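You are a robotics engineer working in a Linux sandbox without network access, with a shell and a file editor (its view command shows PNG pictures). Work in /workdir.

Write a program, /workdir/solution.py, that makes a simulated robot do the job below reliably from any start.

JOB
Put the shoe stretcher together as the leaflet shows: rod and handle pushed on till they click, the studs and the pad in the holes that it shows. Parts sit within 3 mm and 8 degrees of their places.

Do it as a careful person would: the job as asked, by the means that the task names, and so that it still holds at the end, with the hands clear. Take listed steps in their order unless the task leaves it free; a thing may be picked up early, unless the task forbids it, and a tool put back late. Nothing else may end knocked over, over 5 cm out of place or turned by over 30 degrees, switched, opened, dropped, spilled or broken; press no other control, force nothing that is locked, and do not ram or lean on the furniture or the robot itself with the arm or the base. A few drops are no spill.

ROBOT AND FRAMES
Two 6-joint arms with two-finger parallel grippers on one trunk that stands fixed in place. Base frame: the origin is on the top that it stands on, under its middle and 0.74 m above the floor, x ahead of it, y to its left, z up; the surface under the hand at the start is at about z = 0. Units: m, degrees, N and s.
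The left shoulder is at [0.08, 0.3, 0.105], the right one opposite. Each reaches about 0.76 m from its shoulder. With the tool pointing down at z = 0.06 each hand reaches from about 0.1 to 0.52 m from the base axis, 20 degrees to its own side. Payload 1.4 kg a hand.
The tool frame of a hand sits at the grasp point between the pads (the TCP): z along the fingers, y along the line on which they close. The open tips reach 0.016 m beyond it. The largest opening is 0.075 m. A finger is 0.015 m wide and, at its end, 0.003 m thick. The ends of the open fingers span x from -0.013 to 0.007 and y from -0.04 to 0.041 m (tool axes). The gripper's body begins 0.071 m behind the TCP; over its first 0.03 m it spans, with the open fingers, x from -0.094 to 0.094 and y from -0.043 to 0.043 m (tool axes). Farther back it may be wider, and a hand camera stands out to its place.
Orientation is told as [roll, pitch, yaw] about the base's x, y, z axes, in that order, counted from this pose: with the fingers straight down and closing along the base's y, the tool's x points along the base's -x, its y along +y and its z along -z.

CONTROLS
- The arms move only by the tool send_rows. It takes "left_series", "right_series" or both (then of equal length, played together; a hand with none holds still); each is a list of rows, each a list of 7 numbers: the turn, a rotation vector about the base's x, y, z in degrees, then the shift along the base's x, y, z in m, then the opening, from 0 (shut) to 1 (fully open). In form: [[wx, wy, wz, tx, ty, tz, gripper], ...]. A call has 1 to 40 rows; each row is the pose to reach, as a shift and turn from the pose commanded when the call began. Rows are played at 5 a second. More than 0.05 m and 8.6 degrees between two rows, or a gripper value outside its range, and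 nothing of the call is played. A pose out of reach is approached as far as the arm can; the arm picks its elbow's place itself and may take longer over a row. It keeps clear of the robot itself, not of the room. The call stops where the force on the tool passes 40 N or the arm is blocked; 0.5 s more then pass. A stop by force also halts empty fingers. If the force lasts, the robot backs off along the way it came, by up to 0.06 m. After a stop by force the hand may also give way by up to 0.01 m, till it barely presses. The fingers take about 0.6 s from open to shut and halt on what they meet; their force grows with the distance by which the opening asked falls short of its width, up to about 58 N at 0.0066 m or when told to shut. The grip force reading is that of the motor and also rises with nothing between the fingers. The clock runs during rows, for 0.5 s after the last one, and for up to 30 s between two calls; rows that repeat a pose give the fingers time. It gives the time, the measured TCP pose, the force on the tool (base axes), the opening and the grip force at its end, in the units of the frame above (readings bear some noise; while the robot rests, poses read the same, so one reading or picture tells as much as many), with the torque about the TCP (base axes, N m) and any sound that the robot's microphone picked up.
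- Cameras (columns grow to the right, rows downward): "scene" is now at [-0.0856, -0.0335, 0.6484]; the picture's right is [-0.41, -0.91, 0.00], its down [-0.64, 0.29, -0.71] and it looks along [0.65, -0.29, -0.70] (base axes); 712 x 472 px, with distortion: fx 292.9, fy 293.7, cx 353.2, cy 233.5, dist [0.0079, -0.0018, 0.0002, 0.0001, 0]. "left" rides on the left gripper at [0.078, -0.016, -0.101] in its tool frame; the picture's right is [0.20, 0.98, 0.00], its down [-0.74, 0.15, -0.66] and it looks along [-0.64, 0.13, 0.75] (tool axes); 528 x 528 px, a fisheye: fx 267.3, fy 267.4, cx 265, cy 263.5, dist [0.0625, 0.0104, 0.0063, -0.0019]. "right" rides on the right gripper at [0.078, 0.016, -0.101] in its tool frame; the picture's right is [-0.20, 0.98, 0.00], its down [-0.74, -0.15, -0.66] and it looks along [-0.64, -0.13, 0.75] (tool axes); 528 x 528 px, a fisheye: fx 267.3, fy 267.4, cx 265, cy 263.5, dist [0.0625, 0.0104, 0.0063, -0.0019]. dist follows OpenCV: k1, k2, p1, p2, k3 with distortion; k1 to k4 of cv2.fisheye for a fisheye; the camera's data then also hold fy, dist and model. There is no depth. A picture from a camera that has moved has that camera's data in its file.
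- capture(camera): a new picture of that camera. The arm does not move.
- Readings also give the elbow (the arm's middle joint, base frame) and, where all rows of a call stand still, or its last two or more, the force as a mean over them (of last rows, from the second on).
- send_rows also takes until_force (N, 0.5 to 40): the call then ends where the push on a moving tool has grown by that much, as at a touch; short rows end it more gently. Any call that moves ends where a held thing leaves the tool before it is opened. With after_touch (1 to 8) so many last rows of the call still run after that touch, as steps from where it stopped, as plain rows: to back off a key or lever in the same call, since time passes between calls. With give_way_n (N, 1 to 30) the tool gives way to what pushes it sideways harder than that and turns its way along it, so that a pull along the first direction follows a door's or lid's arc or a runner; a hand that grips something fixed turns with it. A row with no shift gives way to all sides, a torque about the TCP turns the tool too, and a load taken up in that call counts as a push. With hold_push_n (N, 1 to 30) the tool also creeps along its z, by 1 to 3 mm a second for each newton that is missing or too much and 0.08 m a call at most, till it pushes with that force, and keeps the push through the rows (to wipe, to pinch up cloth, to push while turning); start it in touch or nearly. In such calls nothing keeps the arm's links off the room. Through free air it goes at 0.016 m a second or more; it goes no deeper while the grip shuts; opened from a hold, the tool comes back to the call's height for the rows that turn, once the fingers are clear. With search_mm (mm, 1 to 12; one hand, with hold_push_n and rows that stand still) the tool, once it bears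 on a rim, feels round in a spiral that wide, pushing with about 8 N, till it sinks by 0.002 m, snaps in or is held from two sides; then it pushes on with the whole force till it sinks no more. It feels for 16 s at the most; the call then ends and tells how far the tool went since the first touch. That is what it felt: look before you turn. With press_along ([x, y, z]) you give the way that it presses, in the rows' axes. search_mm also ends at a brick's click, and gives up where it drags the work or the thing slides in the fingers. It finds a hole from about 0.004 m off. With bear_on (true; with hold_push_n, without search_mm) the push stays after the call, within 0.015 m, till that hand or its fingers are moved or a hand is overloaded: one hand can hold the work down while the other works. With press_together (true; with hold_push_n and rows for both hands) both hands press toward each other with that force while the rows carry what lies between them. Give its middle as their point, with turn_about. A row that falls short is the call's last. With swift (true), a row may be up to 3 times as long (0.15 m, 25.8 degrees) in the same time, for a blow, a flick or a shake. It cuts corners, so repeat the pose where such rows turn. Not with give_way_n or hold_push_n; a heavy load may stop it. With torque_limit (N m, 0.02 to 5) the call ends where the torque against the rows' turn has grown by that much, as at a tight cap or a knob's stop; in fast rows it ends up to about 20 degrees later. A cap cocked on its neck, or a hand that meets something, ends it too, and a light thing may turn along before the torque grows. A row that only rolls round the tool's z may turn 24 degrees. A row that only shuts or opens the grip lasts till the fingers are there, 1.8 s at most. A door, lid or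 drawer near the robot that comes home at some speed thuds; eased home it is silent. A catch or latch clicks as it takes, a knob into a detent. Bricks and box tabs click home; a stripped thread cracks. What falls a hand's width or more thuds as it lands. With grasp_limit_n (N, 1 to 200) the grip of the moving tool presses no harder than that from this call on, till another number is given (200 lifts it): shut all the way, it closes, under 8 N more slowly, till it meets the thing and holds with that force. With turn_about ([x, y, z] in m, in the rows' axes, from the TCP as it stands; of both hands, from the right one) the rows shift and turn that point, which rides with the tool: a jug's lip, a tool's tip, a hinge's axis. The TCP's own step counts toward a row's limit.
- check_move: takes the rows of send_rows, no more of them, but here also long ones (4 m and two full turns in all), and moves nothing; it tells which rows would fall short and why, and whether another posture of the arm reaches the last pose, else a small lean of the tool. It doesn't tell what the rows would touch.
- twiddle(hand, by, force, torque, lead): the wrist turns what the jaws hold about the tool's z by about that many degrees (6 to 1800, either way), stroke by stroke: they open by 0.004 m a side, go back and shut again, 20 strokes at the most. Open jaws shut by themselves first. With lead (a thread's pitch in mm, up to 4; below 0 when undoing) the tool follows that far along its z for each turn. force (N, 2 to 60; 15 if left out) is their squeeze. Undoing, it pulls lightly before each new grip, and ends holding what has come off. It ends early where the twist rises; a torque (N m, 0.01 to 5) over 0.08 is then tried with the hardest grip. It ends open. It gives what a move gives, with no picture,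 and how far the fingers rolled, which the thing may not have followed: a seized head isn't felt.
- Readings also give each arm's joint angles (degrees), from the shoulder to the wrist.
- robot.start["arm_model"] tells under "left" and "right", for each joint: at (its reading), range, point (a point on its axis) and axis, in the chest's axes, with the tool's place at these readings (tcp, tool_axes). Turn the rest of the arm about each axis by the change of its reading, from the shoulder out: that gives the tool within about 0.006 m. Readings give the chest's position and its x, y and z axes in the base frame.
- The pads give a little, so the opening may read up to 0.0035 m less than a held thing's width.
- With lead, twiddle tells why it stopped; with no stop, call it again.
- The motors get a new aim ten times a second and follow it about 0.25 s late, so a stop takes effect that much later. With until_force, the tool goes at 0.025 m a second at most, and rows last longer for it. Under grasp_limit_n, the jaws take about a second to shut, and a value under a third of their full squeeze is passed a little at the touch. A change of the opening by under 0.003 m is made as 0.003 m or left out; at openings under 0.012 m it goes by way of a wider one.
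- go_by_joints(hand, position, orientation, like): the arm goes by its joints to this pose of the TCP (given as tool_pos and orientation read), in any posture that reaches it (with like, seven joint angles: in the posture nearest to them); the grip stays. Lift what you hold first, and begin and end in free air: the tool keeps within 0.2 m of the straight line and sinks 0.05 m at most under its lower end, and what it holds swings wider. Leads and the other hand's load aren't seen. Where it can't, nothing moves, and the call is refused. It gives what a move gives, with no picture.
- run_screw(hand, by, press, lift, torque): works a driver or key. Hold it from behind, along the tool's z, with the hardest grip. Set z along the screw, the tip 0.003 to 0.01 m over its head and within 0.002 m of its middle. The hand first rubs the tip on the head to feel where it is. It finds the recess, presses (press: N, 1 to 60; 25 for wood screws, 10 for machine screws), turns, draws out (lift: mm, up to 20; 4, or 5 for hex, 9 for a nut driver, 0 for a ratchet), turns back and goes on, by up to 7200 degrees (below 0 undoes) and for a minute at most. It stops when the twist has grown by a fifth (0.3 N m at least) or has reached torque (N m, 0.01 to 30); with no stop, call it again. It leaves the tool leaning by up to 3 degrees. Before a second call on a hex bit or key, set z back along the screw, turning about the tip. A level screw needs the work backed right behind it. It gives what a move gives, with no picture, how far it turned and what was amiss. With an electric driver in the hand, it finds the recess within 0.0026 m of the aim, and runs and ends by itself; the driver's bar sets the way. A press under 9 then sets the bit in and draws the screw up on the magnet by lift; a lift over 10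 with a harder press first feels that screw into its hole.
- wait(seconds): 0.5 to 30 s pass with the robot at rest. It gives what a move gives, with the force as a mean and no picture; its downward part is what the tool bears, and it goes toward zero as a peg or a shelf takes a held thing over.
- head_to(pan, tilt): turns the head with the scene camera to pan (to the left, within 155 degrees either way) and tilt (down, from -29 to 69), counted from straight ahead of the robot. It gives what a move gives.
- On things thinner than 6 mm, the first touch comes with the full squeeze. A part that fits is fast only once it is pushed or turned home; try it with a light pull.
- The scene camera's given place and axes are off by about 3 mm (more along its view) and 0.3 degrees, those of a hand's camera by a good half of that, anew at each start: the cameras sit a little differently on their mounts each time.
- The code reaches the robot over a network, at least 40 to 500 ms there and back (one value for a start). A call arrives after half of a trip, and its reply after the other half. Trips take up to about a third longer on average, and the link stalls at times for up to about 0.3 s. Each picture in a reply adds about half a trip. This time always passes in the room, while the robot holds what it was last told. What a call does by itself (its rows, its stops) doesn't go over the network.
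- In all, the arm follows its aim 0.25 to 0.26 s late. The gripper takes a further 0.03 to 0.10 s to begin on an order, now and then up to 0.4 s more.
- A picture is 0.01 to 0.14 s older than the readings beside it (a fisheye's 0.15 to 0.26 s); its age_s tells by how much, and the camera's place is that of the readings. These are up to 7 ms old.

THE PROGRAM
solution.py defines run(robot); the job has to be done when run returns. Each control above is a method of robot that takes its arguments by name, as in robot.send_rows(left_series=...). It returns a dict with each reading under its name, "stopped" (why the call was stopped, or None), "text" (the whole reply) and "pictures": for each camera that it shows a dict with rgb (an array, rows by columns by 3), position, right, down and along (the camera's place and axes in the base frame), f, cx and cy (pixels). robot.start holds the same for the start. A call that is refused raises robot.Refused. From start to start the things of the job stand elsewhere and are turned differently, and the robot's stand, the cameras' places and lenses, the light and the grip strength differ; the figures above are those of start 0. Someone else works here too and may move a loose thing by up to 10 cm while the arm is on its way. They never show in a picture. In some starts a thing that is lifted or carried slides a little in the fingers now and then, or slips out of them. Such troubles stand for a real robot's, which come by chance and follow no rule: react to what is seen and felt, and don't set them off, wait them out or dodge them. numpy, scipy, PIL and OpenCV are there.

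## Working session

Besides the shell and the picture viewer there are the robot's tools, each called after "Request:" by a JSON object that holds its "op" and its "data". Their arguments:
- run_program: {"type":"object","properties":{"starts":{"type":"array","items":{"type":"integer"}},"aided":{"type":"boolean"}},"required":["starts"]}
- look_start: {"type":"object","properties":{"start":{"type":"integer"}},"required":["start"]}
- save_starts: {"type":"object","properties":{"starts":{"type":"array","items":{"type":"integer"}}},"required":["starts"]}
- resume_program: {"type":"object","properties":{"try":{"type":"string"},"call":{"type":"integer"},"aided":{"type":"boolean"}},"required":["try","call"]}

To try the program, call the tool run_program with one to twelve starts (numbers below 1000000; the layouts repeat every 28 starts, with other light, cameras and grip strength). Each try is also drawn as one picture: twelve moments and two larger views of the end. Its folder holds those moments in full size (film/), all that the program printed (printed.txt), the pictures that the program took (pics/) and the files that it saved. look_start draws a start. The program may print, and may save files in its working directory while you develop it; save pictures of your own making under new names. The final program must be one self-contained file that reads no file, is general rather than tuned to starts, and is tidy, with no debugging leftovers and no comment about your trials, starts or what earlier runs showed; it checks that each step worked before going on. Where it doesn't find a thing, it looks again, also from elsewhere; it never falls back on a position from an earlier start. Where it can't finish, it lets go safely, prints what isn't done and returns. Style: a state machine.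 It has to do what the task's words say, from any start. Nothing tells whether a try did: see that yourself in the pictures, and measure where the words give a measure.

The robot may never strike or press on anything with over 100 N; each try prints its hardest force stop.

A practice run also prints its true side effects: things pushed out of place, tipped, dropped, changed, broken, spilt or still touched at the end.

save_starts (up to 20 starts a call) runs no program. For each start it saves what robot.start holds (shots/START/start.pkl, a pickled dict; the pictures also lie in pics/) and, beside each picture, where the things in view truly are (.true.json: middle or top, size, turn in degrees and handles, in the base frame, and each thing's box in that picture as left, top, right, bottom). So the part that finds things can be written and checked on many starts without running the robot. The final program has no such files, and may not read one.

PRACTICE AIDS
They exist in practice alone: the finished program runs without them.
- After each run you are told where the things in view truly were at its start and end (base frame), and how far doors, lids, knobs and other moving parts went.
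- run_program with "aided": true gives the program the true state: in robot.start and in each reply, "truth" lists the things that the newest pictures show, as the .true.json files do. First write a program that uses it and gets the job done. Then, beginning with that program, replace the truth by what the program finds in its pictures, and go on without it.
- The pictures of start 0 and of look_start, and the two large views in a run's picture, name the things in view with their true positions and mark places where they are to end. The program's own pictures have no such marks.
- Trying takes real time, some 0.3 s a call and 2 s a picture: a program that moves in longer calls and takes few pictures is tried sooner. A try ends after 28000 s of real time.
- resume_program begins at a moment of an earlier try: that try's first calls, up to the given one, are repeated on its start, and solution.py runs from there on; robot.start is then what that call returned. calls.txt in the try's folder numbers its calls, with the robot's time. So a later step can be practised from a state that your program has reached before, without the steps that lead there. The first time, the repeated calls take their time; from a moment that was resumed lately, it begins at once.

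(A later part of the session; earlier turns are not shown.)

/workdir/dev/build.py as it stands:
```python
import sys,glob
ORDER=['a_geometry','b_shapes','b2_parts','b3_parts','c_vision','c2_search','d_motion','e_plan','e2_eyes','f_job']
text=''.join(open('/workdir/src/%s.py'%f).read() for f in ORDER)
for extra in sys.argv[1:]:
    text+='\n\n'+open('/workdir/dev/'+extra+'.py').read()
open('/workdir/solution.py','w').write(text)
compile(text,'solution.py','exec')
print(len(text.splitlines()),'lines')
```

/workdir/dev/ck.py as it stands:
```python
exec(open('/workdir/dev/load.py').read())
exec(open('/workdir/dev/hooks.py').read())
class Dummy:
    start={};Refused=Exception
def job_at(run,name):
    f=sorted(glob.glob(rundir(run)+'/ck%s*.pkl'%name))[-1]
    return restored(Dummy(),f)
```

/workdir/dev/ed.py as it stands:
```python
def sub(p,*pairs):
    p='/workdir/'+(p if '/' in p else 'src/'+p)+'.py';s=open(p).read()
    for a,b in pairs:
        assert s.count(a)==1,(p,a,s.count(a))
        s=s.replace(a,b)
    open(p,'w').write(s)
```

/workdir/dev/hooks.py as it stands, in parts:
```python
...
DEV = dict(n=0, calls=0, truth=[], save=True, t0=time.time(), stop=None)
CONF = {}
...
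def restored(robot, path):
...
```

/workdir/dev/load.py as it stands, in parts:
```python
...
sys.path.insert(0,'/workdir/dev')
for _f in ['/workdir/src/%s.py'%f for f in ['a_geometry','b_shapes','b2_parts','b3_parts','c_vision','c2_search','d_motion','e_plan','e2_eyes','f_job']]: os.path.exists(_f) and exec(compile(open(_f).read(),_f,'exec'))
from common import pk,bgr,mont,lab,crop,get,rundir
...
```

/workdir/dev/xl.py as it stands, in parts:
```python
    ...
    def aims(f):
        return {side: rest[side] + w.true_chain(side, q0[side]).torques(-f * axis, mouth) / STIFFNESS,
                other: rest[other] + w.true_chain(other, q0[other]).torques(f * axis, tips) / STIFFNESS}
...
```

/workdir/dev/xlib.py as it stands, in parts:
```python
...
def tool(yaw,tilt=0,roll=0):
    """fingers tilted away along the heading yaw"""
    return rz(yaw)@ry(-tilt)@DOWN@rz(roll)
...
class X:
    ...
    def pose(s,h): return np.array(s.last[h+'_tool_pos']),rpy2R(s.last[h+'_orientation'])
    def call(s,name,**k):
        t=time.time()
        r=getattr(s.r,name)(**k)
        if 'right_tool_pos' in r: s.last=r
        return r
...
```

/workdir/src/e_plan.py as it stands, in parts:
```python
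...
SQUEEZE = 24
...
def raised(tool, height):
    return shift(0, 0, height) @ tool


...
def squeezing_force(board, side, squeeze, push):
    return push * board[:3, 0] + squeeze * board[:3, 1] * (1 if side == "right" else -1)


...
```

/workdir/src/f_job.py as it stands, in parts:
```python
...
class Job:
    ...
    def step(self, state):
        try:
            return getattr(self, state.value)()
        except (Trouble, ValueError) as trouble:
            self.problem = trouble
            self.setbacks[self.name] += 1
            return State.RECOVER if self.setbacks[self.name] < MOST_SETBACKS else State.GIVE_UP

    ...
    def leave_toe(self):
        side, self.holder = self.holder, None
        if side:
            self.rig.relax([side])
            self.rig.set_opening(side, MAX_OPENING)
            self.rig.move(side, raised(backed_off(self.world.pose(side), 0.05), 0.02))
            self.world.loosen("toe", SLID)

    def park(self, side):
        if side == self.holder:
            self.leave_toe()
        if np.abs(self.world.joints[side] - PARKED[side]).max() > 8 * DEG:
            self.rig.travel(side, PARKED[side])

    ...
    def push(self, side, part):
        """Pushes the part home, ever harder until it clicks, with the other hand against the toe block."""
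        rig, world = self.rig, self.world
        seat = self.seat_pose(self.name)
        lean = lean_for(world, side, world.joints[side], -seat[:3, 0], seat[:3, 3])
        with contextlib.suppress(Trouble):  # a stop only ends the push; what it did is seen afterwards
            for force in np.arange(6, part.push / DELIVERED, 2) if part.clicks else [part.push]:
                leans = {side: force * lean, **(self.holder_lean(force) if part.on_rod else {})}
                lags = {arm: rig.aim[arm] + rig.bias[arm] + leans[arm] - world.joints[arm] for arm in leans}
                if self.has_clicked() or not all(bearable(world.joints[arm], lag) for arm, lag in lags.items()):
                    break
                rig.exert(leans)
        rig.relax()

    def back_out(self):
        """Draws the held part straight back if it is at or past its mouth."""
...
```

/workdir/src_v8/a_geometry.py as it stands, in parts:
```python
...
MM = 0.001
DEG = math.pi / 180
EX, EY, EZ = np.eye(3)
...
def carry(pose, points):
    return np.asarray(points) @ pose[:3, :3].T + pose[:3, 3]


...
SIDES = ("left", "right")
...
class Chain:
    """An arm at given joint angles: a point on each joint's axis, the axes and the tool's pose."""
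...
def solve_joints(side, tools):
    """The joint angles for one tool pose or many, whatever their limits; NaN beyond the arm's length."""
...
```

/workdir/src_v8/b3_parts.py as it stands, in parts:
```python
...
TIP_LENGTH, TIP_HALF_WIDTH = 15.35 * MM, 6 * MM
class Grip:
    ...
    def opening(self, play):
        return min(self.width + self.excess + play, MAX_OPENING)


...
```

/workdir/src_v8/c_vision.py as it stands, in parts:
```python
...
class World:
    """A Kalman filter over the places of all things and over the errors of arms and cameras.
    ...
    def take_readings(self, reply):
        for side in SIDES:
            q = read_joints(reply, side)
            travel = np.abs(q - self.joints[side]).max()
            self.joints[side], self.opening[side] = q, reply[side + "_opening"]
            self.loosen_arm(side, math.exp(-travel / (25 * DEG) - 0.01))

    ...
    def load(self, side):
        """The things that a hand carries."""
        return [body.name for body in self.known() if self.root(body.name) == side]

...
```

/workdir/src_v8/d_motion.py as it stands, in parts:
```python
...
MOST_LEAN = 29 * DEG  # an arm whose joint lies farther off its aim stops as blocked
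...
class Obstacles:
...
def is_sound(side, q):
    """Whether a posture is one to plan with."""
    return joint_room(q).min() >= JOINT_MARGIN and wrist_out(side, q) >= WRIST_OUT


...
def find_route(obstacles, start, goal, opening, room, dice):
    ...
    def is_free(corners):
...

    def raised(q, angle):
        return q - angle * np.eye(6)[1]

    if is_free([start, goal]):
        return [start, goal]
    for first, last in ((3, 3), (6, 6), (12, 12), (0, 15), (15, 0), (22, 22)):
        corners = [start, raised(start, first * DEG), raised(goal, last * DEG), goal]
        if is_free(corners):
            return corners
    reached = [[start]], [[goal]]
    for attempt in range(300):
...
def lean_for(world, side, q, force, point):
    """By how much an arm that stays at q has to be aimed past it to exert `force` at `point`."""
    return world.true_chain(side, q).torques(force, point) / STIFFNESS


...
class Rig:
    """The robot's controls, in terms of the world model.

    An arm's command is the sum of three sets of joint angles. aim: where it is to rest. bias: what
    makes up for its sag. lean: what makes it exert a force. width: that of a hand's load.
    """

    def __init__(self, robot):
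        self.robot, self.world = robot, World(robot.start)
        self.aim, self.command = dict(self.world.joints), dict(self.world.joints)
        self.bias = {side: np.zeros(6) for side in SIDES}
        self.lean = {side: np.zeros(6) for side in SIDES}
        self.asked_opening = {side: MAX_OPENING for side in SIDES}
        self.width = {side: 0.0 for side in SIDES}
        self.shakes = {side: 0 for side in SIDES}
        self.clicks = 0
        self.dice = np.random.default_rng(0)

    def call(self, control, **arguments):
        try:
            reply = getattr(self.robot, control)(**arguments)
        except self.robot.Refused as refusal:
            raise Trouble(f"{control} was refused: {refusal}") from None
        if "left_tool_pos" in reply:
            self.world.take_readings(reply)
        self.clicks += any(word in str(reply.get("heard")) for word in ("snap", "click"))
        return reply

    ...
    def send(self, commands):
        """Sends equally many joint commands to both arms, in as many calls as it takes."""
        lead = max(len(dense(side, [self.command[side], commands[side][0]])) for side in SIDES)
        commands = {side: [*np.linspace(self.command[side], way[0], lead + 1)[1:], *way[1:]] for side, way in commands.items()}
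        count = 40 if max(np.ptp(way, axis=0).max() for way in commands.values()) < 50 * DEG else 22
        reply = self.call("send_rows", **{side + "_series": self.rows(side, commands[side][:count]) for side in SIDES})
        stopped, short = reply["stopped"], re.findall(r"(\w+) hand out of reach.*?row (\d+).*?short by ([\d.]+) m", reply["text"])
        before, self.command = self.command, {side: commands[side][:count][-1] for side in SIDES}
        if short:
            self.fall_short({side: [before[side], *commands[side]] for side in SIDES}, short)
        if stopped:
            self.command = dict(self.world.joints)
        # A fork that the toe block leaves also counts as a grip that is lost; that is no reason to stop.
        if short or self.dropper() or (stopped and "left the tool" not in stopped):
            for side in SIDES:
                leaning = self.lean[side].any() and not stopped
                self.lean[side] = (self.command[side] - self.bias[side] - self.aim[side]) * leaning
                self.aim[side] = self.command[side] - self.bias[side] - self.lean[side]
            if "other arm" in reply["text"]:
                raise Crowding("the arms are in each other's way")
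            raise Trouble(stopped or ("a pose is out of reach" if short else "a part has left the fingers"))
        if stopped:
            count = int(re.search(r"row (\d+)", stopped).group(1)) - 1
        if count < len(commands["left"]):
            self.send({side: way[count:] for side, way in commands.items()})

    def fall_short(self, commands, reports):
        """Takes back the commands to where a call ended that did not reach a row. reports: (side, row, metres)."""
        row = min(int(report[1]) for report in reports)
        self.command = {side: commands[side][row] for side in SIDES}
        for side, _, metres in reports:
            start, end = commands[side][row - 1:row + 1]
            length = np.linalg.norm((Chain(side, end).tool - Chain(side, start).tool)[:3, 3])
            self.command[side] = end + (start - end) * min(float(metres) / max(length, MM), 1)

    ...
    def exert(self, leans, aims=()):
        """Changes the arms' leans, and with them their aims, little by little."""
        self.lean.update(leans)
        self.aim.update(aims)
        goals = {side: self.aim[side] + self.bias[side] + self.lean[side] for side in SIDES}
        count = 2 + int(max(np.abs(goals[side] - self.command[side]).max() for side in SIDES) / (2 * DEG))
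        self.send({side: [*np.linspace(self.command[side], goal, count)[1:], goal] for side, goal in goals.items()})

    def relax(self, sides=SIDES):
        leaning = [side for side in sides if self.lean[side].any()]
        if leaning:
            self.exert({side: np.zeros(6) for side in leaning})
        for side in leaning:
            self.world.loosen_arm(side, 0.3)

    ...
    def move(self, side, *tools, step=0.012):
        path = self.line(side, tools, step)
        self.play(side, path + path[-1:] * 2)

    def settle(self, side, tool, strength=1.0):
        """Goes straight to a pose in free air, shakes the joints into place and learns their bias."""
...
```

```bash
cd /workdir && grep -rl go_by_joints dev src src_v* 2>/dev/null | head; cat dev/CONF_push.py; sed -n 55,72p runs/041_start64006/calls.txt | cut -c1-200; dev/L.sh 41 64006 40 66; grep -n "def take_readings" -A22 src/c_vision.py
```

```text
dev/xlib.py
CONF.update(seconds=3200,setbacks=7,misses=7)
def _main(job,state):
    rig,w=job.rig,job.world
    def push(side,part):
        for share,d0,d1 in ((0.3,6,0.7),(0.45,6,0.7)):
            print('--- share',share,d0,d1)
            seat=job.seat_pose(job.name);h=job.holder
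            q0={s:w.joints[s] for s in SIDES};t0={s:w.pose(s) for s in SIDES}
            lean=lean_for(w,side,w.joints[side],-seat[:3,0],seat[:3,3])
            try:
                for F in np.arange(6,40,3):
                    hl=lean_for(w,h,q0[h],share*F*seat[:3,0]-min(25,max(10,d0+d1*F))*EZ,carry(w.hand_at(h,q0[h]),TIP_LENGTH*EZ))
                    if np.abs(F*lean).max()>42*DEG: break
                    _exert(rig,{side:F*lean,h:hl})
                    print('  F',F,*[x for s in (side,h) for x in (s[0],'err %.0f'%(np.abs(rig.command[s]-w.joints[s]).max()/DEG),(w.pose(s)[:3,3]-t0[s][:3,3])@seat[:3,:3]/MM,np.array(DEV['reply'][s+'_ft_force'])@seat[:3,:3])],'gap %.0f'%(arms_gap(rig.command)/MM))
            except Trouble as t: print('  T',t)
            rig.relax();job.brace()
            job.look_at_work(touching=True)
    Job.push=lambda self,side,part: push(side,part)
    job.step(state)
CONF['main']=_main
55 125.3 s capture
56 127.1 s send_rows
57 128.1 s send_rows
58 129.2 s send_rows
59 130.2 s send_rows
60 131.2 s send_rows
61 132.2 s send_rows
62 133.3 s send_rows
63 134.3 s send_rows
64 135.3 s send_rows
65 136.4 s send_rows
66 136.5 s capture
67 137.9 s send_rows
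68 139.6 s send_rows
69 142.8 s send_rows
70 145.0 s send_rows
71 145.1 s capture
72 149.3 s send_rows
ENGAGE rod [call 51, 145 s, clock 116]
  look 23 [53] r rod 0.95/73 | rod err[4.6 1.3 -2.4]  off[10.4 -0.1 -0.4] tilt[-0.1 -0.8]
SEAT rod [call 53, 158 s, clock 121]
  look 24 [55] r rod 0.95/39 | rod err[4.1 1.6 -2.6]  off[1.6 -0.3 -0.9] tilt[-0. 0.3]
   exert r 6deg [-6.8 -1.4 -0.4] F [ 5.2  0.5 -1. ] l 4deg [0.5 0.1 0.3] F [-3.1  1.   9. ]
   exert r 8deg [-0.5  0.1  0.1] F [ 6.4  0.5 -1.6] l 4deg [-0.   0.6 -0.2] F [-1.8  0.5 12.1]
   exert r 10deg [-0.8  0.2  0.3] F [8.4 0.1 0.2] l 4deg [-0.1 -0.1 -0.2] F [-2.4  0.2 11.4]
   exert r 12deg [-1.4 -0.2  0.4] F [10.3  1.1 -0.3] l 5deg [-0.3  0.  -0.2] F [-4.7 -0.5 12.3]
   exert r 14deg [-1.   0.1  0. ] F [13.4  0.6 -0.5] l 5deg [ 0.1  0.1 -0.4] F [-7.4  1.7 14.5]
   exert r 16deg [-0.6 -0.4  0. ] F [13.  -0.3 -1.8] l 6deg [-0.1  0.2 -0.1] F [-5.2  0.2 16. ]
   exert r 18deg [-1.   0.1 -0. ] F [14.3 -1.7 -1. ] l 6deg [-0.1  0.1 -0.3] F [-6.1  0.3 18.1]
   exert r 19deg [-0.6 -0.1 -0.1] F [17.1  0.1 -0.1] l 7deg [-0.4  0.  -0.1] F [-8.1  0.4 19.1]
   [64] send_rows !! heard: snap
   exert r 21deg [-2.5 -0.7 -0.9] F [18.4  1.1 -0.2] l 7deg [-0.5 -0.2 -0.2] F [-6.6 -0.9 18.9]
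   [65] send_rows !! left hand out of reach, approached as far as the arm can: row 2 (row 2: the arm would meet the other arm; short by 0.007 m and 1.0 degrees)
  TROUBLE the arms are in each other's way
RECOVER rod [call 65, 197 s, clock 136]
   followed toe [-0.  -0.  -1.2 -9.6 -1.3  0. ]
  look 25 [66] r rod 0.95/41 | rod err[-1.2 2. -2.2]  off[0.1 -0.4 0.7] tilt[0.5 -1.5]
LET_GO rod [call 66, 199 s, clock 136]
   [67] send_rows !! stopped in row 1 (left hand): the force on the tool passed its limit at 40 N (the readings are from after the stop); the commanded pose is now the me
  TROUBLE stopped in row 1 (left hand): the force on the tool passed its limit at 40 N (the readings are from after the stop); the commanded pose is now the measured one
RECOVER rod [call 67, 202 s, clock 138]
CHOOSE rod [call 68, 205 s, clock 140]
PLAN rod [call 68, 205 s, clock 140]
   plan cost 4.0
      right c 1.7 g 0.0 [80.  0.  0.] tilt 33 q [  5  12 115  25  15  49] at [-103.    38.6] yaw -1
206:    def take_readings(self, reply):
207-        for side in SIDES:
208-            q = read_joints(reply, side)
209-            travel = np.abs(q - self.joints[side]).max()
210-            self.joints[side], self.opening[side] = q, reply[side + "_opening"]
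211-            self.loosen_arm(side, math.exp(-travel / (25 * DEG) - 0.01))
212-
213-    def loosen_arm(self, side, keep):
214-        slack = np.arange(self.states[side].start, self.states[side].stop)[self.SLACK]
215-        self.errors[slack] *= keep
216-        self.cov[slack] *= keep
217-        self.cov[:, slack] *= keep
218-        self.cov[slack, slack] += (1 - keep ** 2) * self.ARM_SPREAD[self.SLACK] ** 2
219-
220-    def true_chain(self, side, q):
221-        errors = self.errors[self.states[side]]
222-        return Chain(side, q + errors[self.OFFSET] + errors[self.SAG] * Chain(side, q).weight_torques())
223-
224-    def hand_at(self, side, q):
225-        """Where the hand truly is when the joints read q."""
226-        errors = self.errors[self.states[side]]
227-        tool = shift(errors[self.FOOT]) @ self.true_chain(side, q).tool
228-        return tool @ nudged(np.eye(4), errors[self.SLACK])
```

```bash
cd /workdir && grep -n -B2 -A8 go_by_joints dev/xlib.py | head -40; cat > dev/CONF.py <<'E'
CONF.update(seconds=3200,setbacks=7,misses=7)
def _main(job,state):
    rig,w=job.rig,job.world
    def show(tag):
        print(tag,*['%s cmd-q %s dx %s F %s op %.1f'%(a[0],(rig.command[a]-w.joints[a])/DEG,(Chain(a,rig.command[a]).tool-Chain(a,w.joints[a]).tool)[:3,3]/MM, DEV['reply'][a+'_ft_force'], w.opening[a]/MM) for a in SIDES], DEV['reply']['clock'])
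    def sync(a):
        r=DEV['reply']; q=w.joints[a]
        try:
            t=time.time()
            x=rig.call('go_by_joints',hand=a,position=list(r[a+'_tool_pos']),orientation=list(r[a+'_orientation']),like=list(r[a+'_joint angles']))
            print(x['text'][:300].replace('\n',' | '),'%.1f s'%(time.time()-t))
            rig.command[a]=q; rig.aim[a]=q-rig.bias[a]; rig.lean[a]=np.zeros(6)
        except Trouble as t: print('T',t)
        show('synced '+a)
    rig.call('wait',seconds=0.5); show('first')
    for a in SIDES: sync(a)
    state=job.step(state); show('recovered')
    rig.move('right',raised(w.pose('right'),0.03))
    rig.settle('right',w.pose('right')); show('settled')
    job.leave_toe()
    rig.settle('left',w.pose('left')); show('settled')
    # a stop in contact, then sync
    job.park('right')
    try:
        rig.exert({'left':lean_for(w,'left',w.joints['left'],-90*EZ,w.pose('left')[:3,3])})
    except Trouble as t: print('T',t)
    show('stopped')
    for a in SIDES: sync(a)
    rig.move('left',raised(w.pose('left'),0.04))
    rig.settle('left',w.pose('left')); show('settled')
    rig.settle('right',w.pose('right')); show('settled')
CONF['main']=_main
E
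echo /workdir/runs/041_start64006/ck067_RECOVER.pkl > dev/RESUME; python3 dev/build.py hooks
```

```text
82-        super().__init__(robot);s.cmd={h:s.pose(h) for h in BASE};s.rec=[]
83-    def home(s,h,p,R):
84:        r=s.call('go_by_joints',hand=h,position=[float(v) for v in p],orientation=[float(v) for v in R2rpy(R)]);s.cmd[h]=(np.array(p,float),R);return r
85-    def q(s,h): return ik(h,*s.pose(h))
86-    def note(s,h,tag):
87-        s.rec.append((tag,h,s.cmd[h],{k:v for k,v in s.last.items() if k!='pictures'}))
88-    def to(s,h,p,R,**k):
89-        p0,R0=s.cmd[h];r=s.rel(h,p-p0,rotvec(R@R0.T),**k);s.cmd[h]=(np.array(p,float),R);return r
90-    def toj(s,h,p,R,**k):
91-        p0,R0=s.cmd[h];q0=ik(h,p0,R0);q1=ik(h,p,R)
92-        if not ok(q1): print('UNREACH',p,R2rpy(R),q1);return None
2680 lines
```

Request:
{"op": "resume_program", "data": {"try": "041_start64006", "call": 67, "aided": true}}

```text
start 64006: the program ran to its end; ended at 174 s after 16 calls; force stops 2, the hardest at 44 N; side effects: none; picture: runs/042_start64006/film.png
truly, at the start (base frame, m): stretcher toe block middle [0.379, -0.19, 0.031], turned 126.0 degrees; length spacer middle [0.471, -0.488, 0.035], turned -46.0 degrees; stretcher heel block middle [0.693, -0.44, 0.032], turned 127.0 degrees; bunion stud middle [0.183, -0.217, 0.032], turned -46.0 degrees; bunion stud middle [0.216, -0.251, 0.032], turned -46.0 degrees; bunion stud middle [0.25, -0.286, 0.032], turned -46.0 degrees; instep pad middle [0.244, -0.193, 0.032], turned -46.0 degrees; stretcher rod middle [0.368, -0.38, 0.033], turned -136.0 degrees; stretcher handle middle [0.561, -0.546, 0.034], turned 128.0 degrees; parts rack middle [0.385, -0.384, 0.021], turned -46.0 degrees;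 shoe stretcher project board middle [0.45, -0.322, 0.005], turned -46.0 degrees
truly, at the end (base frame, m): stretcher toe block middle [0.374, -0.186, 0.031], turned 113.0 degrees; length spacer middle [0.472, -0.487, 0.035], turned -46.0 degrees; stretcher heel block middle [0.693, -0.44, 0.032], turned 127.0 degrees; bunion stud middle [0.183, -0.216, 0.032], turned -46.0 degrees; bunion stud middle [0.217, -0.251, 0.032], turned -46.0 degrees; bunion stud middle [0.25, -0.286, 0.032], turned -46.0 degrees; instep pad middle [0.244, -0.193, 0.032], turned -46.0 degrees; stretcher rod middle [0.458, -0.281, 0.033], turned -139.0 degrees; stretcher handle middle [0.561, -0.546, 0.034], turned 44.0 degrees; shoe stretcher project board middle [0.45, -0.322, 0.005], turned -46.0 degrees; parts rack middle [0.385, -0.383, 0.021], turned -46.0 degrees; shoe stretcher leaflet middle [0.641, -0.108, 0.133], turned -45.0 degrees
 -0.2] op 16.1 140.7
RECOVER rod [call 70, 128 s, clock 141]
recovered l cmd-q [-0.   0.1 -0.1  0.  -0.  -0. ] dx [ 0.1 -0.2 -0.1] F [0.4, 0.3, -0.1] op 55.2 r cmd-q [ 0.2 -1.  -0.6  0.4 -0.1  0.2] dx [1.6 1.8 8.3] F [0.7, -0.2, -0.7] op 16.1 142.4
settled l cmd-q [ 0.   0.1 -0.1  0.   0.   0. ] dx [ 0.2 -0.3 -0. ] F [0.3, 1.1, -0.3] op 55.2 r cmd-q [-0.  -0.2  0.1 -0.2  0.1  0.1] dx [ 0.6 -0.3  0.8] F [-0.3, -0.5, -0.4] op 16.1 147.4
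settled l cmd-q [-0.2 -0.2  0.   0.1 -0.1  0.2] dx [-1.   0.   1.4] F [-1.6, 1.3, -1.5] op 75.0 r cmd-q [-0.  -0.1  0.  -0.1  0.1  0.1] dx [ 0.5 -0.3  0.7] F [0.2, 0.3, -0.7] op 16.1 154.9
   [78] send_rows !! stopped in row 18 (left hand): the force on the tool passed its limit at 44 N (the readings are from after the stop); the commanded pose is now the measured one
T stopped in row 18 (left hand): the force on the tool passed its limit at 44 N (the readings are from after the stop); the commanded pose is now the measured one
stopped l cmd-q [0. 0. 0. 0. 0. 0.] dx [0. 0. 0.] F [0.8, -0.1, 1.1] op 75.0 r cmd-q [0. 0. 0. 0. 0. 0.] dx [0. 0. 0.] F [0.2, -0.4, 0.0] op 16.1 163.2
clock: 164.1 | left_tool_pos: [0.2969, -0.0794, 0.0282] | left_orientation: [0.4, -25.1, -48.2] | left_ft_force: [0.6, -0.7, -0.2] | left_moment: [0.01, 0.02, 0.01] | left_opening: 0.075 | left_grasp_force: 0.1 | left_joint angles: [58.9, 28.3, 0.0, 92.3, 34.8, 95.0, 9.7] | left_elbow: [0.1351, 0.1759, 0.3379] | righ 1.1 s
synced left l cmd-q [-0.   0.1  0.  -0.3 -0.2  0.1] dx [ 1.  -0.5 -0.5] F [0.6, -0.7, -0.2] op 75.0 r cmd-q [ 0.1  0.  -0.   0.   0.1  0.1] dx [ 0.  0. -0.] F [0.1, 0.0, -0.3] op 16.1 164.1
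clock: 164.9 | left_tool_pos: [0.2972, -0.0791, 0.028] | left_orientation: [0.5, -25.1, -48.2] | left_ft_force: [0.5, -0.3, -0.1] | left_moment: [0.05, -0.01, 0.01] | left_opening: 0.075 | left_grasp_force: 0.1 | left_joint angles: [58.9, 28.3, 0.0, 92.3, 34.8, 95.0, 9.7] | left_elbow: [0.1351, 0.1759, 0.3379] | righ 0.4 s
synced right l cmd-q [-0.   0.1 -0.  -0.3 -0.1  0.1] dx [ 0.7 -0.8 -0.3] F [0.5, -0.3, -0.1] op 75.0 r cmd-q [0. 0. 0. 0. 0. 0.] dx [0. 0. 0.] F [0.2, -0.1, -0.4] op 16.1 164.9
settled l cmd-q [ 0.  -0.1  0.1 -0.3  0.2  0.1] dx [ 0.5 -1.   0.7] F [-1.0, 0.8, -0.5] op 75.0 r cmd-q [0. 0. 0. 0. 0. 0.] dx [0. 0. 0.] F [-0.4, -0.2, 0.2] op 16.1 170.2
settled l cmd-q [ 0.  -0.1  0.1 -0.4  0.2  0.1] dx [ 0.4 -0.9  0.5] F [-0.5, 1.7, -0.6] op 75.0 r cmd-q [-0.  -0.  -0.1  0.   0.   0.3] dx [0.1 0.  0.3] F [0.4, 0.6, -0.1] op 16.1 173.6
```

```bash
cd /workdir && head -8 runs/042_start64006/printed.txt | cut -c1-330; sed -n 66,74p runs/042_start64006/calls.txt; grep -n "def read_joints" -A6 src/*.py; grep -n "def R2rpy" -B1 -A6 dev/xlib.py; cat src/a_geometry.py | sed -n 1,196p
```

```text
first l cmd-q [ 0. -0. -0.  0.  0.  0.] dx [ 0.  -0.   0.1] F [-0.2, 0.8, 1.7] op 55.5 r cmd-q [ 0.1 -0.   0.1 -1.   0.6 -0.1] dx [ 4.1 -1.1 -0.8] F [1.5, 0.1, 0.0] op 16.1 139.1
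clock: 139.9 | left_tool_pos: [0.3378, -0.1312, 0.0244] | left_orientation: [1.7, -36.5, -49.3] | left_ft_force: [0.2, -0.6, 0.1] | left_moment: [-0.02, -0.05, -0.01] | left_opening: 0.0555 | left_grasp_force: 1.7 | left_joint angles: [58.9, 34.2, 0.0, 87.9, 22.1, 97.4, 7.8] | left_elbow: [0.1471, 0.1559, 0.323] | ri 1.3 s
synced left l cmd-q [ 0.   0.1 -0.1  0.1  0.  -0. ] dx [ 0.   0.  -0.2] F [0.2, -0.6, 0.1] op 55.5 r cmd-q [ 0.  -0.   0.1 -1.   0.6 -0.1] dx [ 4.1 -1.2 -0.8] F [1.1, -0.4, 0.9] op 16.1 139.9
clock: 140.7 | left_tool_pos: [0.3378, -0.1312, 0.0243] | left_orientation: [1.7, -36.5, -49.3] | left_ft_force: [-0.8, 0.8, 1.2] | left_moment: [-0.04, -0.02, -0.01] | left_opening: 0.0555 | left_grasp_force: 1.9 | left_joint angles: [58.9, 34.2, 0.0, 87.9, 22.1, 97.4, 7.8] | left_elbow: [0.1471, 0.1559, 0.323] | ri 1.4 s
synced right l cmd-q [ 0.   0.1 -0.1  0.2  0.  -0. ] dx [ 0.  -0.  -0.1] F [-0.8, 0.8, 1.2] op 55.5 r cmd-q [-0.   0.  -0.   0.2 -0.1 -0. ] dx [-0.5  0.2  0.2] F [-2.1, -0.4, -0.2] op 16.1 140.7
RECOVER rod [call 70, 128 s, clock 141]
recovered l cmd-q [-0.   0.1 -0.1  0.  -0.  -0. ] dx [ 0.1 -0.2 -0.1] F [0.4, 0.3, -0.1] op 55.2 r cmd-q [ 0.2 -1.  -0.6  0.4 -0.1  0.2] dx [1.6 1.8 8.3] F [0.7, -0.2, -0.7] op 16.1 142.4
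settled l cmd-q [ 0.   0.1 -0.1  0.   0.   0. ] dx [ 0.2 -0.3 -0. ] F [0.3, 1.1, -0.3] op 55.2 r cmd-q [-0.  -0.2  0.1 -0.2  0.1  0.1] dx [ 0.6 -0.3  0.8] F [-0.3, -0.5, -0.4] op 16.1 147.4
66 136.5 s capture
67 137.9 s send_rows
68 139.1 s wait
69 139.9 s go_by_joints
70 140.7 s go_by_joints
71 142.4 s send_rows
72 144.0 s send_rows
73 147.4 s send_rows
74 149.3 s send_rows
src/a_geometry.py:187:def read_joints(reply, side):
src/a_geometry.py-188-    """The joint angles; the tool's pose gives them more finely, except with a stretched elbow."""
src/a_geometry.py-189-    q = np.delete(np.array(reply[side + "_joint angles"], float), 2) * DEG
src/a_geometry.py-190-    q[4] -= math.pi / 2
src/a_geometry.py-191-    if side == "left":
src/a_geometry.py-192-        q[[0, 4, 5]] *= -1
src/a_geometry.py-193-    fine = solve_joints(side, read_tool(reply, side))
12-def rpy2R(o): return Rot.from_euler('xyz',o,degrees=True).as_matrix()@DOWN
13:def R2rpy(R): return Rot.from_matrix(R@DOWN).as_euler('xyz',degrees=True)
14-def rotvec(R): return np.degrees(Rot.from_matrix(R).as_rotvec())
15-BASE={'left':np.array([.06,.3,.105]),'right':np.array([.06,-.3,.105])}
16-L1,L2,L2A,L3,L4,LX=.264,.25224,13.76,.074,.1663,.044
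17-LO=np.array([-148,-88,2,-88,-88,-118.]);HI=np.array([148,118,175,88,88,118.])
18-def fk(hand,q):
19-    R=rz(q[0]);p=BASE[hand]+R@[.02,0,0]
import collections
import contextlib
import enum
import functools
import itertools
import math
import re

import cv2
import numpy as np
from scipy.spatial import ConvexHull
from scipy.spatial.transform import Rotation

# ---------------------------------------------------------------- geometry
# Metres and radians; a pose is a 4 x 4 matrix.

MM = 0.001
DEG = math.pi / 180
EX, EY, EZ = np.eye(3)


def skew(v):
    return np.array([[0, -v[2], v[1]], [v[2], 0, -v[0]], [-v[1], v[0], 0]])


def unit(v):
    return v / np.maximum(np.linalg.norm(v, axis=-1, keepdims=True), 1e-12)


def turn(vector):
    """The pose that turns by a rotation vector."""
    result = np.eye(4)
    result[:3, :3] = cv2.Rodrigues(np.asarray(vector, float))[0]
    return result


def shift(*vector):
    """The pose that shifts by x, y, z or by one vector."""
    result = np.eye(4)
    result[:3, 3] = np.ravel(vector)
    return result


def frame(x_axis, z_axis, origin):
    result = shift(origin)
    z_axis = unit(np.asarray(z_axis, float))
    y_axis = unit(np.cross(z_axis, x_axis))
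    result[:3, :3] = np.column_stack([np.cross(y_axis, z_axis), y_axis, z_axis])
    return result


def righted(pose, up=EZ):
    """The pose rolled about its x axis till its z axis is nearest to `up`."""
    return frame(pose[:3, 0], np.cross(pose[:3, 0], np.cross(up + 1e-6 * pose[:3, 2], pose[:3, 0])), pose[:3, 3])


def inverse(pose):
    result = np.eye(4)
    result[:3, :3] = pose[:3, :3].T
    result[:3, 3] = -pose[:3, 3] @ pose[:3, :3]
    return result


def carry(pose, points):
    return np.asarray(points) @ pose[:3, :3].T + pose[:3, 3]


def turn_between(start, end):
    """The rotation vector, in the outer axes, from one pose to another."""
    return Rotation.from_matrix(end[:3, :3] @ start[:3, :3].T).as_rotvec()


def nudged(pose, step):
    """The pose turned about its origin and shifted, both in the outer axes."""
    result = turn(step[:3]) @ pose
    result[:3, 3] = pose[:3, 3] + step[3:]
    return result


def twist_matrix(axes, origin):
    """Maps a step along `axes` (turn about `origin`, shift) to a twist in the base frame."""
    result = np.zeros((6, 6))
    result[:3, :3] = result[3:, 3:] = axes
    result[3:, :3] = skew(origin) @ axes
    return result


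def step_between(start, end):
    """The step that `nudged` takes from one pose to another."""
    return np.concatenate([turn_between(start, end), end[:3, 3] - start[:3, 3]])


def spread(degrees, millimetres):
    """The uncertainty of a pose: turns about and shifts along three axes."""
    return np.concatenate([np.broadcast_to(degrees, 3) * DEG, np.broadcast_to(millimetres, 3) * MM])


def heading(vector):
    return math.atan2(vector[1], vector[0])


def angle_between(a, b):
    return math.acos(np.clip(unit(a) @ unit(b), -1, 1))


# ---------------------------------------------------------------- arm kinematics

SIDES = ("left", "right")
SHOULDER = {"left": np.array([0.06, 0.3, 0.105]), "right": np.array([0.06, -0.3, 0.105])}
SHOULDER_OUT, UPPER_ARM, FOREARM, WRIST = 0.02, 0.264, 0.25224, 0.074
ELBOW_STRAIGHT = 13.76 * DEG
TOOL_OFFSET = np.array([0.044, 0, 0.1663])
JOINT_LOW = np.array([-148, -88, 14, -88, -88, -118]) * DEG
JOINT_HIGH = np.array([148, 118, 175, 88, 88, 118]) * DEG
STIFFNESS = np.array([80.0, 80, 80, 10, 10, 10])  # N m per radian that a joint lies off its aim
FINGERS_DOWN = np.diag([-1.0, 1, -1, 1])
MAX_OPENING = 0.075


class Chain:
    """An arm at given joint angles: a point on each joint's axis, the axes and the tool's pose."""

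    def __init__(self, side, q):
        out = np.array([math.cos(q[0]), math.sin(q[0]), 0])
        across = np.array([-out[1], out[0], 0])

        def slope(angle):
            return out * math.sin(angle) + EZ * math.cos(angle)

        pitch = q[1] + q[2] + q[3]
        shoulder = SHOULDER[side] + SHOULDER_OUT * out
        elbow = shoulder + UPPER_ARM * slope(q[1])
        wrist = elbow + FOREARM * slope(q[1] + q[2] - ELBOW_STRAIGHT)
        centre = wrist + WRIST * slope(pitch)
        swing = slope(pitch + math.pi / 2)
        z_axis = slope(pitch) * math.cos(q[4]) - across * math.sin(q[4])
        y_axis = across * math.cos(q[4]) + slope(pitch) * math.sin(q[4])
        cos, sin = math.cos(q[5]), math.sin(q[5])
        self.tool = np.eye(4)
        self.tool[:3, :3] = np.array([swing * cos + y_axis * sin, y_axis * cos - swing * sin, z_axis]).T
        self.tool[:3, 3] = centre + self.tool[:3, :3] @ TOOL_OFFSET
        self.points = np.array([SHOULDER[side], shoulder, elbow, wrist, centre, centre])
        self.axes = np.array([EZ, across, across, across, swing, z_axis])

    def twists(self):
        return np.vstack([self.axes.T, np.cross(self.points, self.axes).T])

    def torques(self, force, point):
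        """The joint torques that exert `force` at `point`."""
        return np.cross(self.axes, point - self.points) @ force

    def weight_torques(self):
        """The torques that the arm's own weight puts on its joints."""
        masses = ((1.5, self.points[1:3].mean(0), 2), (1.0, self.points[2:4].mean(0), 3),
                  (0.9, self.points[4], 4), (0.8, carry(self.tool, [-0.035, 0, -0.1]), 6))
        return sum(self.torques(-9.81 * kg * EZ, at) * (np.arange(6) < n) for kg, at, n in masses)


def solve_joints(side, tools):
    """The joint angles for one tool pose or many, whatever their limits; NaN beyond the arm's length."""
    axes = tools[..., :3, :3]
    x, y, z = np.moveaxis(tools[..., :3, 3] - axes @ TOOL_OFFSET - SHOULDER[side], -1, 0)
    q0 = np.arctan2(y, x)
    cos, sin = np.cos(q0)[..., None], np.sin(q0)[..., None]
    outward, across = cos * axes[..., 0, :] + sin * axes[..., 1, :], cos * axes[..., 1, :] - sin * axes[..., 0, :]
    pitch = (np.arctan2(outward[..., 2], axes[..., 2, 2]) + 0.5) % (2 * math.pi) - 0.5
    out, up = np.hypot(x, y) - SHOULDER_OUT - WRIST * np.sin(pitch), z - WRIST * np.cos(pitch)
    bend = (out * out + up * up - UPPER_ARM ** 2 - FOREARM ** 2) / (2 * UPPER_ARM * FOREARM)
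    bend = np.arccos(np.where(np.abs(bend) <= 1, bend, np.nan))
    q1 = np.arctan2(out, up) - np.arctan2(FOREARM * np.sin(bend), UPPER_ARM + FOREARM * np.cos(bend))
    q2 = bend + ELBOW_STRAIGHT
    return np.stack([q0, q1, q2, pitch - q1 - q2, np.arcsin(np.clip(-across[..., 2], -1, 1)),
                     np.arctan2(across[..., 0], across[..., 1])], axis=-1)


def joint_room(q):
    """How far each joint is from its nearer limit (below 0: beyond it, or out of reach)."""
    return np.nan_to_num(np.minimum(q - JOINT_LOW, JOINT_HIGH - q), nan=-math.pi)


def read_tool(reply, side):
    pose = shift(reply[side + "_tool_pos"])
    pose[:3, :3] = Rotation.from_euler("xyz", reply[side + "_orientation"], degrees=True).as_matrix()
    return pose @ FINGERS_DOWN


def read_joints(reply, side):
    """The joint angles; the tool's pose gives them more finely, except with a stretched elbow."""
    q = np.delete(np.array(reply[side + "_joint angles"], float), 2) * DEG
    q[4] -= math.pi / 2
    if side == "left":
        q[[0, 4, 5]] *= -1
    fine = solve_joints(side, read_tool(reply, side))
    return fine if np.abs(fine - q).max() < 1.0 * DEG else q
```

```bash
cd /workdir && rm dev/RESUME; echo 'CONF.update(seconds=3200,setbacks=7,misses=7)' > dev/CONF.py; cat > dev/t96.py <<'E'
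# command mismatch per run: largest bias
exec(open('/workdir/dev/ck.py').read())
for d in sorted(glob.glob('/workdir/runs/%03d_start*'%int(sys.argv[1]))):
    out=[];last={a:0 for a in SIDES}
    for f in sorted(glob.glob(d+'/ck*')):
        s=pickle.load(open(f,'rb'));r=s['rig'];w=s['world']
        for a in SIDES:
            q=w['joints'][a];m=np.linalg.norm((Chain(a,q+r['bias'][a]).tool-Chain(a,q).tool)[:3,3])/MM
            if abs(m-last[a])>3: out.append('%s:%s%.0f'%(f.split('/ck')[-1][:3],a[0],m));last[a]=m
    stops=re.findall(r'\[(\d+)\] send_rows !! (?:stopped in row \d+ \((\w)\w+ hand\): (.{14})|(\w)\w+ hand out)',open(d+'/printed.txt').read())
    print(d.split('start')[-1],' '.join(out),'| stops',' '.join(x[0]+x[1]+x[3]+':'+x[2][4:9] for x in stops))
E
python3 dev/t96.py 41; python3 dev/t96.py 35; sed -n 296,306p src/f_job.py
```

```text
31857 048:r4 089:r1 134:r4 148:r1 193:r5 222:r1 229:r4 266:r0 | stops 80l:held  248l:held 
61019 089:r5 119:r1 130:r4 182:l5 195:l1 283:r1 | stops 104l:held  302l:held 
62001 044:r4 126:r1 135:r5 149:r1 157:r4 219:r1 | stops 64l:held  247l:held 
63004 089:r6 120:r1 128:r4 143:r1 171:l3 | stops 249l:held  388r:held  443l:held 
64006 051:r3 084:r11 183:l4 183:r15 195:r11 247:r0 253:l1 280:r21 | stops 65l: 67l:force 247r:arm w 251r:
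65015 057:r3 115:r6 152:r1 337:r4 360:r1 413:l4 467:l1 | stops 446r:held 
66008 089:r4 139:r1 227:l6 242:l1 321:r5 350:r1 | stops 115l:held  369l:held  374l:held 
67024 048:r4 124:r1 187:l5 218:l0 230:l4 315:l1 | stops 64l:held  78l:held  333r:held 
28009 048:r4 072:r9 117:r1 140:r11 166:r3 | stops 57l:arm w 78r: 93l:held  101r: 102l:held  124l:arm w 157l:held  314l:held 
31857  | stops 
35675  | stops 66l:held  193l:held 
39515 082:r3 157:r13 181:r2 317:l6 330:l0 | stops 93r: 94l:held  117r: 120l:held  141l:arm w 165r: 168l:held  187r: 194l:held  211r: 226l:held  238l:held  442l:held 
43348 094:r7 125:r2 169:r9 235:l4 279:r13 294:r9 468:r13 492:r8 575:l1 730:r1 | stops 103l:held  105r: 106l:held  132r: 135l:held  155l:arm w 177l:arm w 200l:arm w 545r:held 
47207 053:r7 086:r1 221:l4 362:l1 | stops 336r:held 
51042 053:r4 099:r9 177:r1 | stops 61r: 62l:held  85l:arm w 109l:arm w 130l: 147l:held  163l:held  323l:held 
54869  | stops 62l:held  164l:held 
            aim = shift(first[:3, 0] * (gone + np.clip(distance - gone, -0.008, 0.008)))
            aims = {side: rig.joints_for(side, aim @ tools[side]) for side in SIDES}
            rig.exert({side: lean_for(world, side, aims[side], squeezing_force(first, side, SQUEEZE, push),
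                                      carry(aim @ tools[side], TIP_LENGTH * EZ)) for side in SIDES}, aims)
            step = np.mean([(world.pose(side) - tools[side])[:3, 3] @ first[:3, 0] for side in SIDES]) - gone
            world.bodies["board"].local = world.pose("board") @ shift(step, 0, 0)
            world.loosen("board", spread([0, 0, 0.1], [1, 1, 0]) * abs(step) / (2 * MM))
            gone, self.drawn = gone + step, drawn - gone - step
            push = np.clip(push + math.copysign(1.5, distance) * (abs(step) < 4 * MM), -0.7 * SQUEEZE, 0.7 * SQUEEZE)
            if (distance - gone) * np.sign(distance) < 4 * MM:
                break
```

```bash
cd /workdir && cp -r src src_v9 && cat > /tmp/e1.py <<'E'
exec(open('/workdir/dev/ed.py').read())
sub('d_motion',
('''    An arm's command is the sum of three sets of joint angles. aim: where it is to rest. bias: what
    makes up for its sag. lean: what makes it exert a force. width: that of a hand's load.
''','''    An arm's command is the sum of three sets of joint angles. aim: where it is to rest. bias: what
    makes up for its sag. lean: what makes it exert a force. width: that of a hand's load.
    adrift: after a stop it is not known exactly what command the robot counts its rows from.
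'''),
('''        self.robot, self.world = robot, World(robot.start)
''','''        self.robot, self.world, self.readings = robot, World(robot.start), robot.start
'''),
('''        self.clicks = 0
        self.dice''','''        self.clicks, self.adrift = 0, False
        self.dice'''),
('''            self.world.take_readings(reply)
''','''            self.readings = reply
            self.world.take_readings(reply)
'''),
('''        if short:
            self.fall_short({side: [before[side], *commands[side]] for side in SIDES}, short)
        if stopped:
            self.command = dict(self.world.joints)
''','''        if short:
            self.fall_short({side: [before[side], *commands[side]] for side in SIDES}, short)
        self.adrift |= bool(short or stopped)
        if stopped or not any(lean.any() for lean in self.lean.values()):
            self.anchor()
'''),
('''    def fall_short(self''','''    def anchor(self):
        """If adrift, commands each arm to the very pose that it reads."""
        sides, self.adrift = SIDES * self.adrift, False
        for side in sides:
            readings, self.command[side] = self.readings, self.world.joints[side]
            try:
                self.call("go_by_joints", hand=side, position=list(readings[side + "_tool_pos"]),
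                          orientation=list(readings[side + "_orientation"]), like=list(readings[side + "_joint angles"]))
            except Trouble:
                self.adrift = True

    def fall_short(self'''),
('''    def raised(q, angle):
        return q - angle * np.eye(6)[1]

    if is_free([start, goal]):
        return [start, goal]
    for first, last in ((3, 3), (6, 6), (12, 12), (0, 15), (15, 0), (22, 22)):
        corners = [start, raised(start, first * DEG), raised(goal, last * DEG), goal]
        if is_free(corners):
            return corners
''','''    def level_way(lift):
        tools = np.array([Chain(side, q).tool for q in np.linspace(start, goal, 6)])
        tools[:, 2, 3] = tools[[0, -1], 2, 3].max() + lift
        return [start, *solve_joints(side, tools), goal]

    def arched_way(first, last):
        return [start, start - first * DEG * np.eye(6)[1], goal - last * DEG * np.eye(6)[1], goal]

    # A load is kept low, so that it doesn't fall far if it slips.
    level = [way for way in map(level_way, np.arange(0, 0.1, 0.012)) if obstacles.load and all(is_sound(side, q) for q in way[1:-1])]
    arched = itertools.starmap(arched_way, ((3, 3), (6, 6), (12, 12), (0, 15), (15, 0), (22, 22)))
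    for corners in ([start, goal], *level, *arched):
        if is_free(corners):
            return corners
'''))
sub('f_job',
('''                rig.exert(leans)
        rig.relax()
''','''                rig.exert(leans)
        rig.relax([side])  # first, or the fork's aim would rise into this arm's
        rig.relax()
'''),
('''            rig.exert({side: lean_for(world, side, aims[side], squeezing_force(first, side, SQUEEZE, push),
                                      carry(aim @ tools[side], TIP_LENGTH * EZ)) for side in SIDES}, aims)
''','''            leans = {side: lean_for(world, side, aims[side], squeezing_force(first, side, SQUEEZE, push),
                                    carry(aim @ tools[side], TIP_LENGTH * EZ)) for side in SIDES}
            share = min(1, (MOST_LEAN - 2 * DEG) / np.abs([*leans.values()]).max())
            rig.exert({side: share * lean for side, lean in leans.items()}, aims)
'''))
E
python3 /tmp/e1.py; cat > dev/t97.py <<'E'
# heights of loaded travels, replayed from checkpoints
exec(open('/workdir/dev/ck.py').read())
class Halt(Exception): pass
for d in sorted(glob.glob('/workdir/runs/%03d_start*'%int(sys.argv[1]))):
    out=[]
    for f in sorted(glob.glob(d+'/ck*LINE_UP.pkl')+glob.glob(d+'/ck*PUT_DOWN.pkl')):
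        job,st=restored(Dummy(),f);rig=job.rig;side=job.leg.side
        def play(s,path):
            z=[Chain(s,q).tool[2,3] for q in path]
            out.append('%s%s %.0f>%.0f>%.0f(%d,%.0fs)'%(job.name,'' if st.name=='LINE_UP' else '*',z[0]/MM,max(z)/MM,z[-1]/MM,len(path),time.time()-t0));raise Halt
        rig.play=play;t0=time.time()
        for m in ('settle','glide'): setattr(rig,m,lambda *a,**k:(_ for _ in ()).throw(Halt()))
        try: getattr(job,st.value)()
        except Halt: pass
        except Trouble as t: out.append(job.name+' '+str(t))
    print(d.split('start')[-1],'; '.join(out))
E
echo OLD; python3 dev/t97.py 41; python3 dev/build.py hooks; cat dev/load.py
```

```text
OLD
31857 rod 84>282>58(23,0s); spacer 100>124>60(12,0s); heel* 85>85>73(23,0s); heel* 106>106>80(20,0s); heel 100>450>63(29,0s); handle 107>107>57(12,0s); stud1 87>98>97(9,0s); stud2 86>101>100(11,0s); stud3 114>115>102(25,0s); pad 84>111>111(27,0s)
61019 rod 82>333>56(26,0s); spacer 110>206>55(18,0s); heel* 98>427>67(35,0s); heel* 93>93>69(40,0s); heel 85>219>64(22,0s); handle 70>194>59(15,0s); stud1 86>101>97(32,0s); stud2 84>99>99(8,0s); stud3 90>149>105(19,0s); pad 109>109>109(35,0s)
62001 rod 84>286>58(23,0s); spacer 104>131>58(18,0s); heel* 94>94>70(21,0s); heel* 105>105>78(20,0s); heel 115>376>72(28,0s); handle 105>133>59(18,0s); stud1 87>97>97(8,0s); stud2 91>102>100(8,0s); stud3 114>115>102(30,0s); pad 83>111>110(30,0s)
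63004 rod 87>321>61(26,0s); spacer* 94>94>64(20,0s); spacer 81>81>57(21,4s); heel 88>102>58(15,2s); heel* 47>67>67(8,0s); heel 90>193>60(18,2s); heel 74>239>59(25,3s); handle* 87>87>61(10,0s); stud1 102>102>102(35,0s); stud2 90>105>105(8,0s); stud3 103>121>109(16,0s); pad 113>113>113(13,0s)
64006 rod 83>275>56(23,0s); spacer 97>97>57(9,0s); heel* 103>103>78(25,0s); heel 89>329>59(27,0s)
65015 rod 83>212>58(18,0s); spacer* 92>92>60(20,0s); spacer 72>114>60(17,3s); heel* 113>145>68(24,0s); heel* 66>66>66(4,0s); heel 105>354>74(38,1s); handle* 102>102>57(21,0s); handle 78>98>62(22,2s); stud1 97>97>97(30,0s); stud2 85>105>103(34,0s); stud3 116>116>104(15,0s); pad 112>112>112(20,0s)
66008 rod 93>153>60(12,0s); spacer* 101>101>59(21,0s); spacer 76>76>52(21,3s); heel* 81>81>69(10,0s); heel 73>73>63(6,0s); handle* 95>95>55(21,0s); handle 79>97>61(22,6s); stud1 87>100>100(13,0s); stud2 104>104>104(35,0s); stud3 101>119>107(16,0s); pad 112>112>112(35,0s)
67024 rod 84>231>52(21,0s); spacer* 83>83>50(20,0s); spacer 62>71>54(22,0s); heel* 96>99>72(15,0s); heel 86>257>58(37,3s); handle* 70>70>46(15,0s); handle 68>138>58(17,0s); stud1 85>101>101(12,0s); stud2 89>105>105(8,0s); stud3 102>122>109(16,0s); pad 114>114>114(13,0s)
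2702 lines
import sys,glob,pickle,json,time,os
sys.path.insert(0,'/workdir/dev')
for _f in ['/workdir/src/%s.py'%f for f in ['a_geometry','b_shapes','b2_parts','b3_parts','c_vision','c2_search','d_motion','e_plan','e2_eyes','f_job']]: os.path.exists(_f) and exec(compile(open(_f).read(),_f,'exec'))
from common import pk,bgr,mont,lab,crop,get,rundir
from common import load as load_start
np.set_printoptions(suppress=True,linewidth=200,precision=2)
def overlay(w,pic,names=None,k=2,show=('rack',)):
    im=cv2.resize(np.ascontiguousarray(pic.raw[...,::-1].astype(np.uint8)),None,fx=k,fy=k,interpolation=cv2.INTER_CUBIC)
    cam=w.camera_pose(pic)
    for o in w.outlines(pic,names or [b.name for b in w.known()]+['left','right']):
        off,sure=w.measure(pic,o,np.zeros((len(o.points),len(w.cov))),2.5)
        for p,a,s in zip(pic.pixels(carry(inverse(cam),o.points)),off,sure):
            cv2.circle(im,tuple(int(round(v*k+(k-1)/2)) for v in p),1 if k>1 else 0,(0,255,0) if s>0 and abs(a)<1 else (0,255,255) if s>0 else (255,128,0) if s<0 else (0,0,255),-1)
    for n,so,P in w.placed_solids(pic.camera):
        if so.colour is None and n in show:
            for p in pic.pixels(carry(inverse(cam)@P,so.outline(carry(inverse(P),cam[:3,3]),.008)[0])):cv2.circle(im,tuple(int(round(v*k+(k-1)/2)) for v in p),0,(255,0,255),-1)
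    return im[::-1,::-1] if pic.fisheye else im

def seed(w,truth):
    b=get(truth,'board');w.place('board',None,shift(*b['centre'][:2],.009)@turn(EZ*b['yaw']*DEG),[0,0,.5*DEG,3*MM,3*MM,0])
    flat=[.1*DEG,.1*DEG,1*DEG,1*MM,1*MM,.1*MM]
    w.place('rack','board',shift(0,-.09,0),flat);w.place('toe','board',shift(-.069,.0405,.024),flat)
    h=get(truth,'heel');w.place('heel',None,shift(*h['centre'][:2],.033)@turn(EZ*h['yaw']*DEG)@shift(-.0275,0,0),[0]*6);w.attach('heel','board');w.place('heel','board',w.bodies['heel'].local,np.array(flat)*[1,1,2,2,2,1])
    s=[.5*DEG]*3+[1*MM,1*MM,.5*MM]
    w.place('rod','rack',shift(-.0865,-.009,.024),s);w.place('spacer','rack',shift(.115,-.009,.026),s);w.place('handle','rack',shift(.222,.015,.025),s)
    for i,u in enumerate((-.26,-.212,-.164)):w.place('stud%d'%(i+1),'rack',shift(u,-.03,.0235)@UP,s)
    w.place('pad','rack',shift(-.235,.03,.0235)@UP,s)
```

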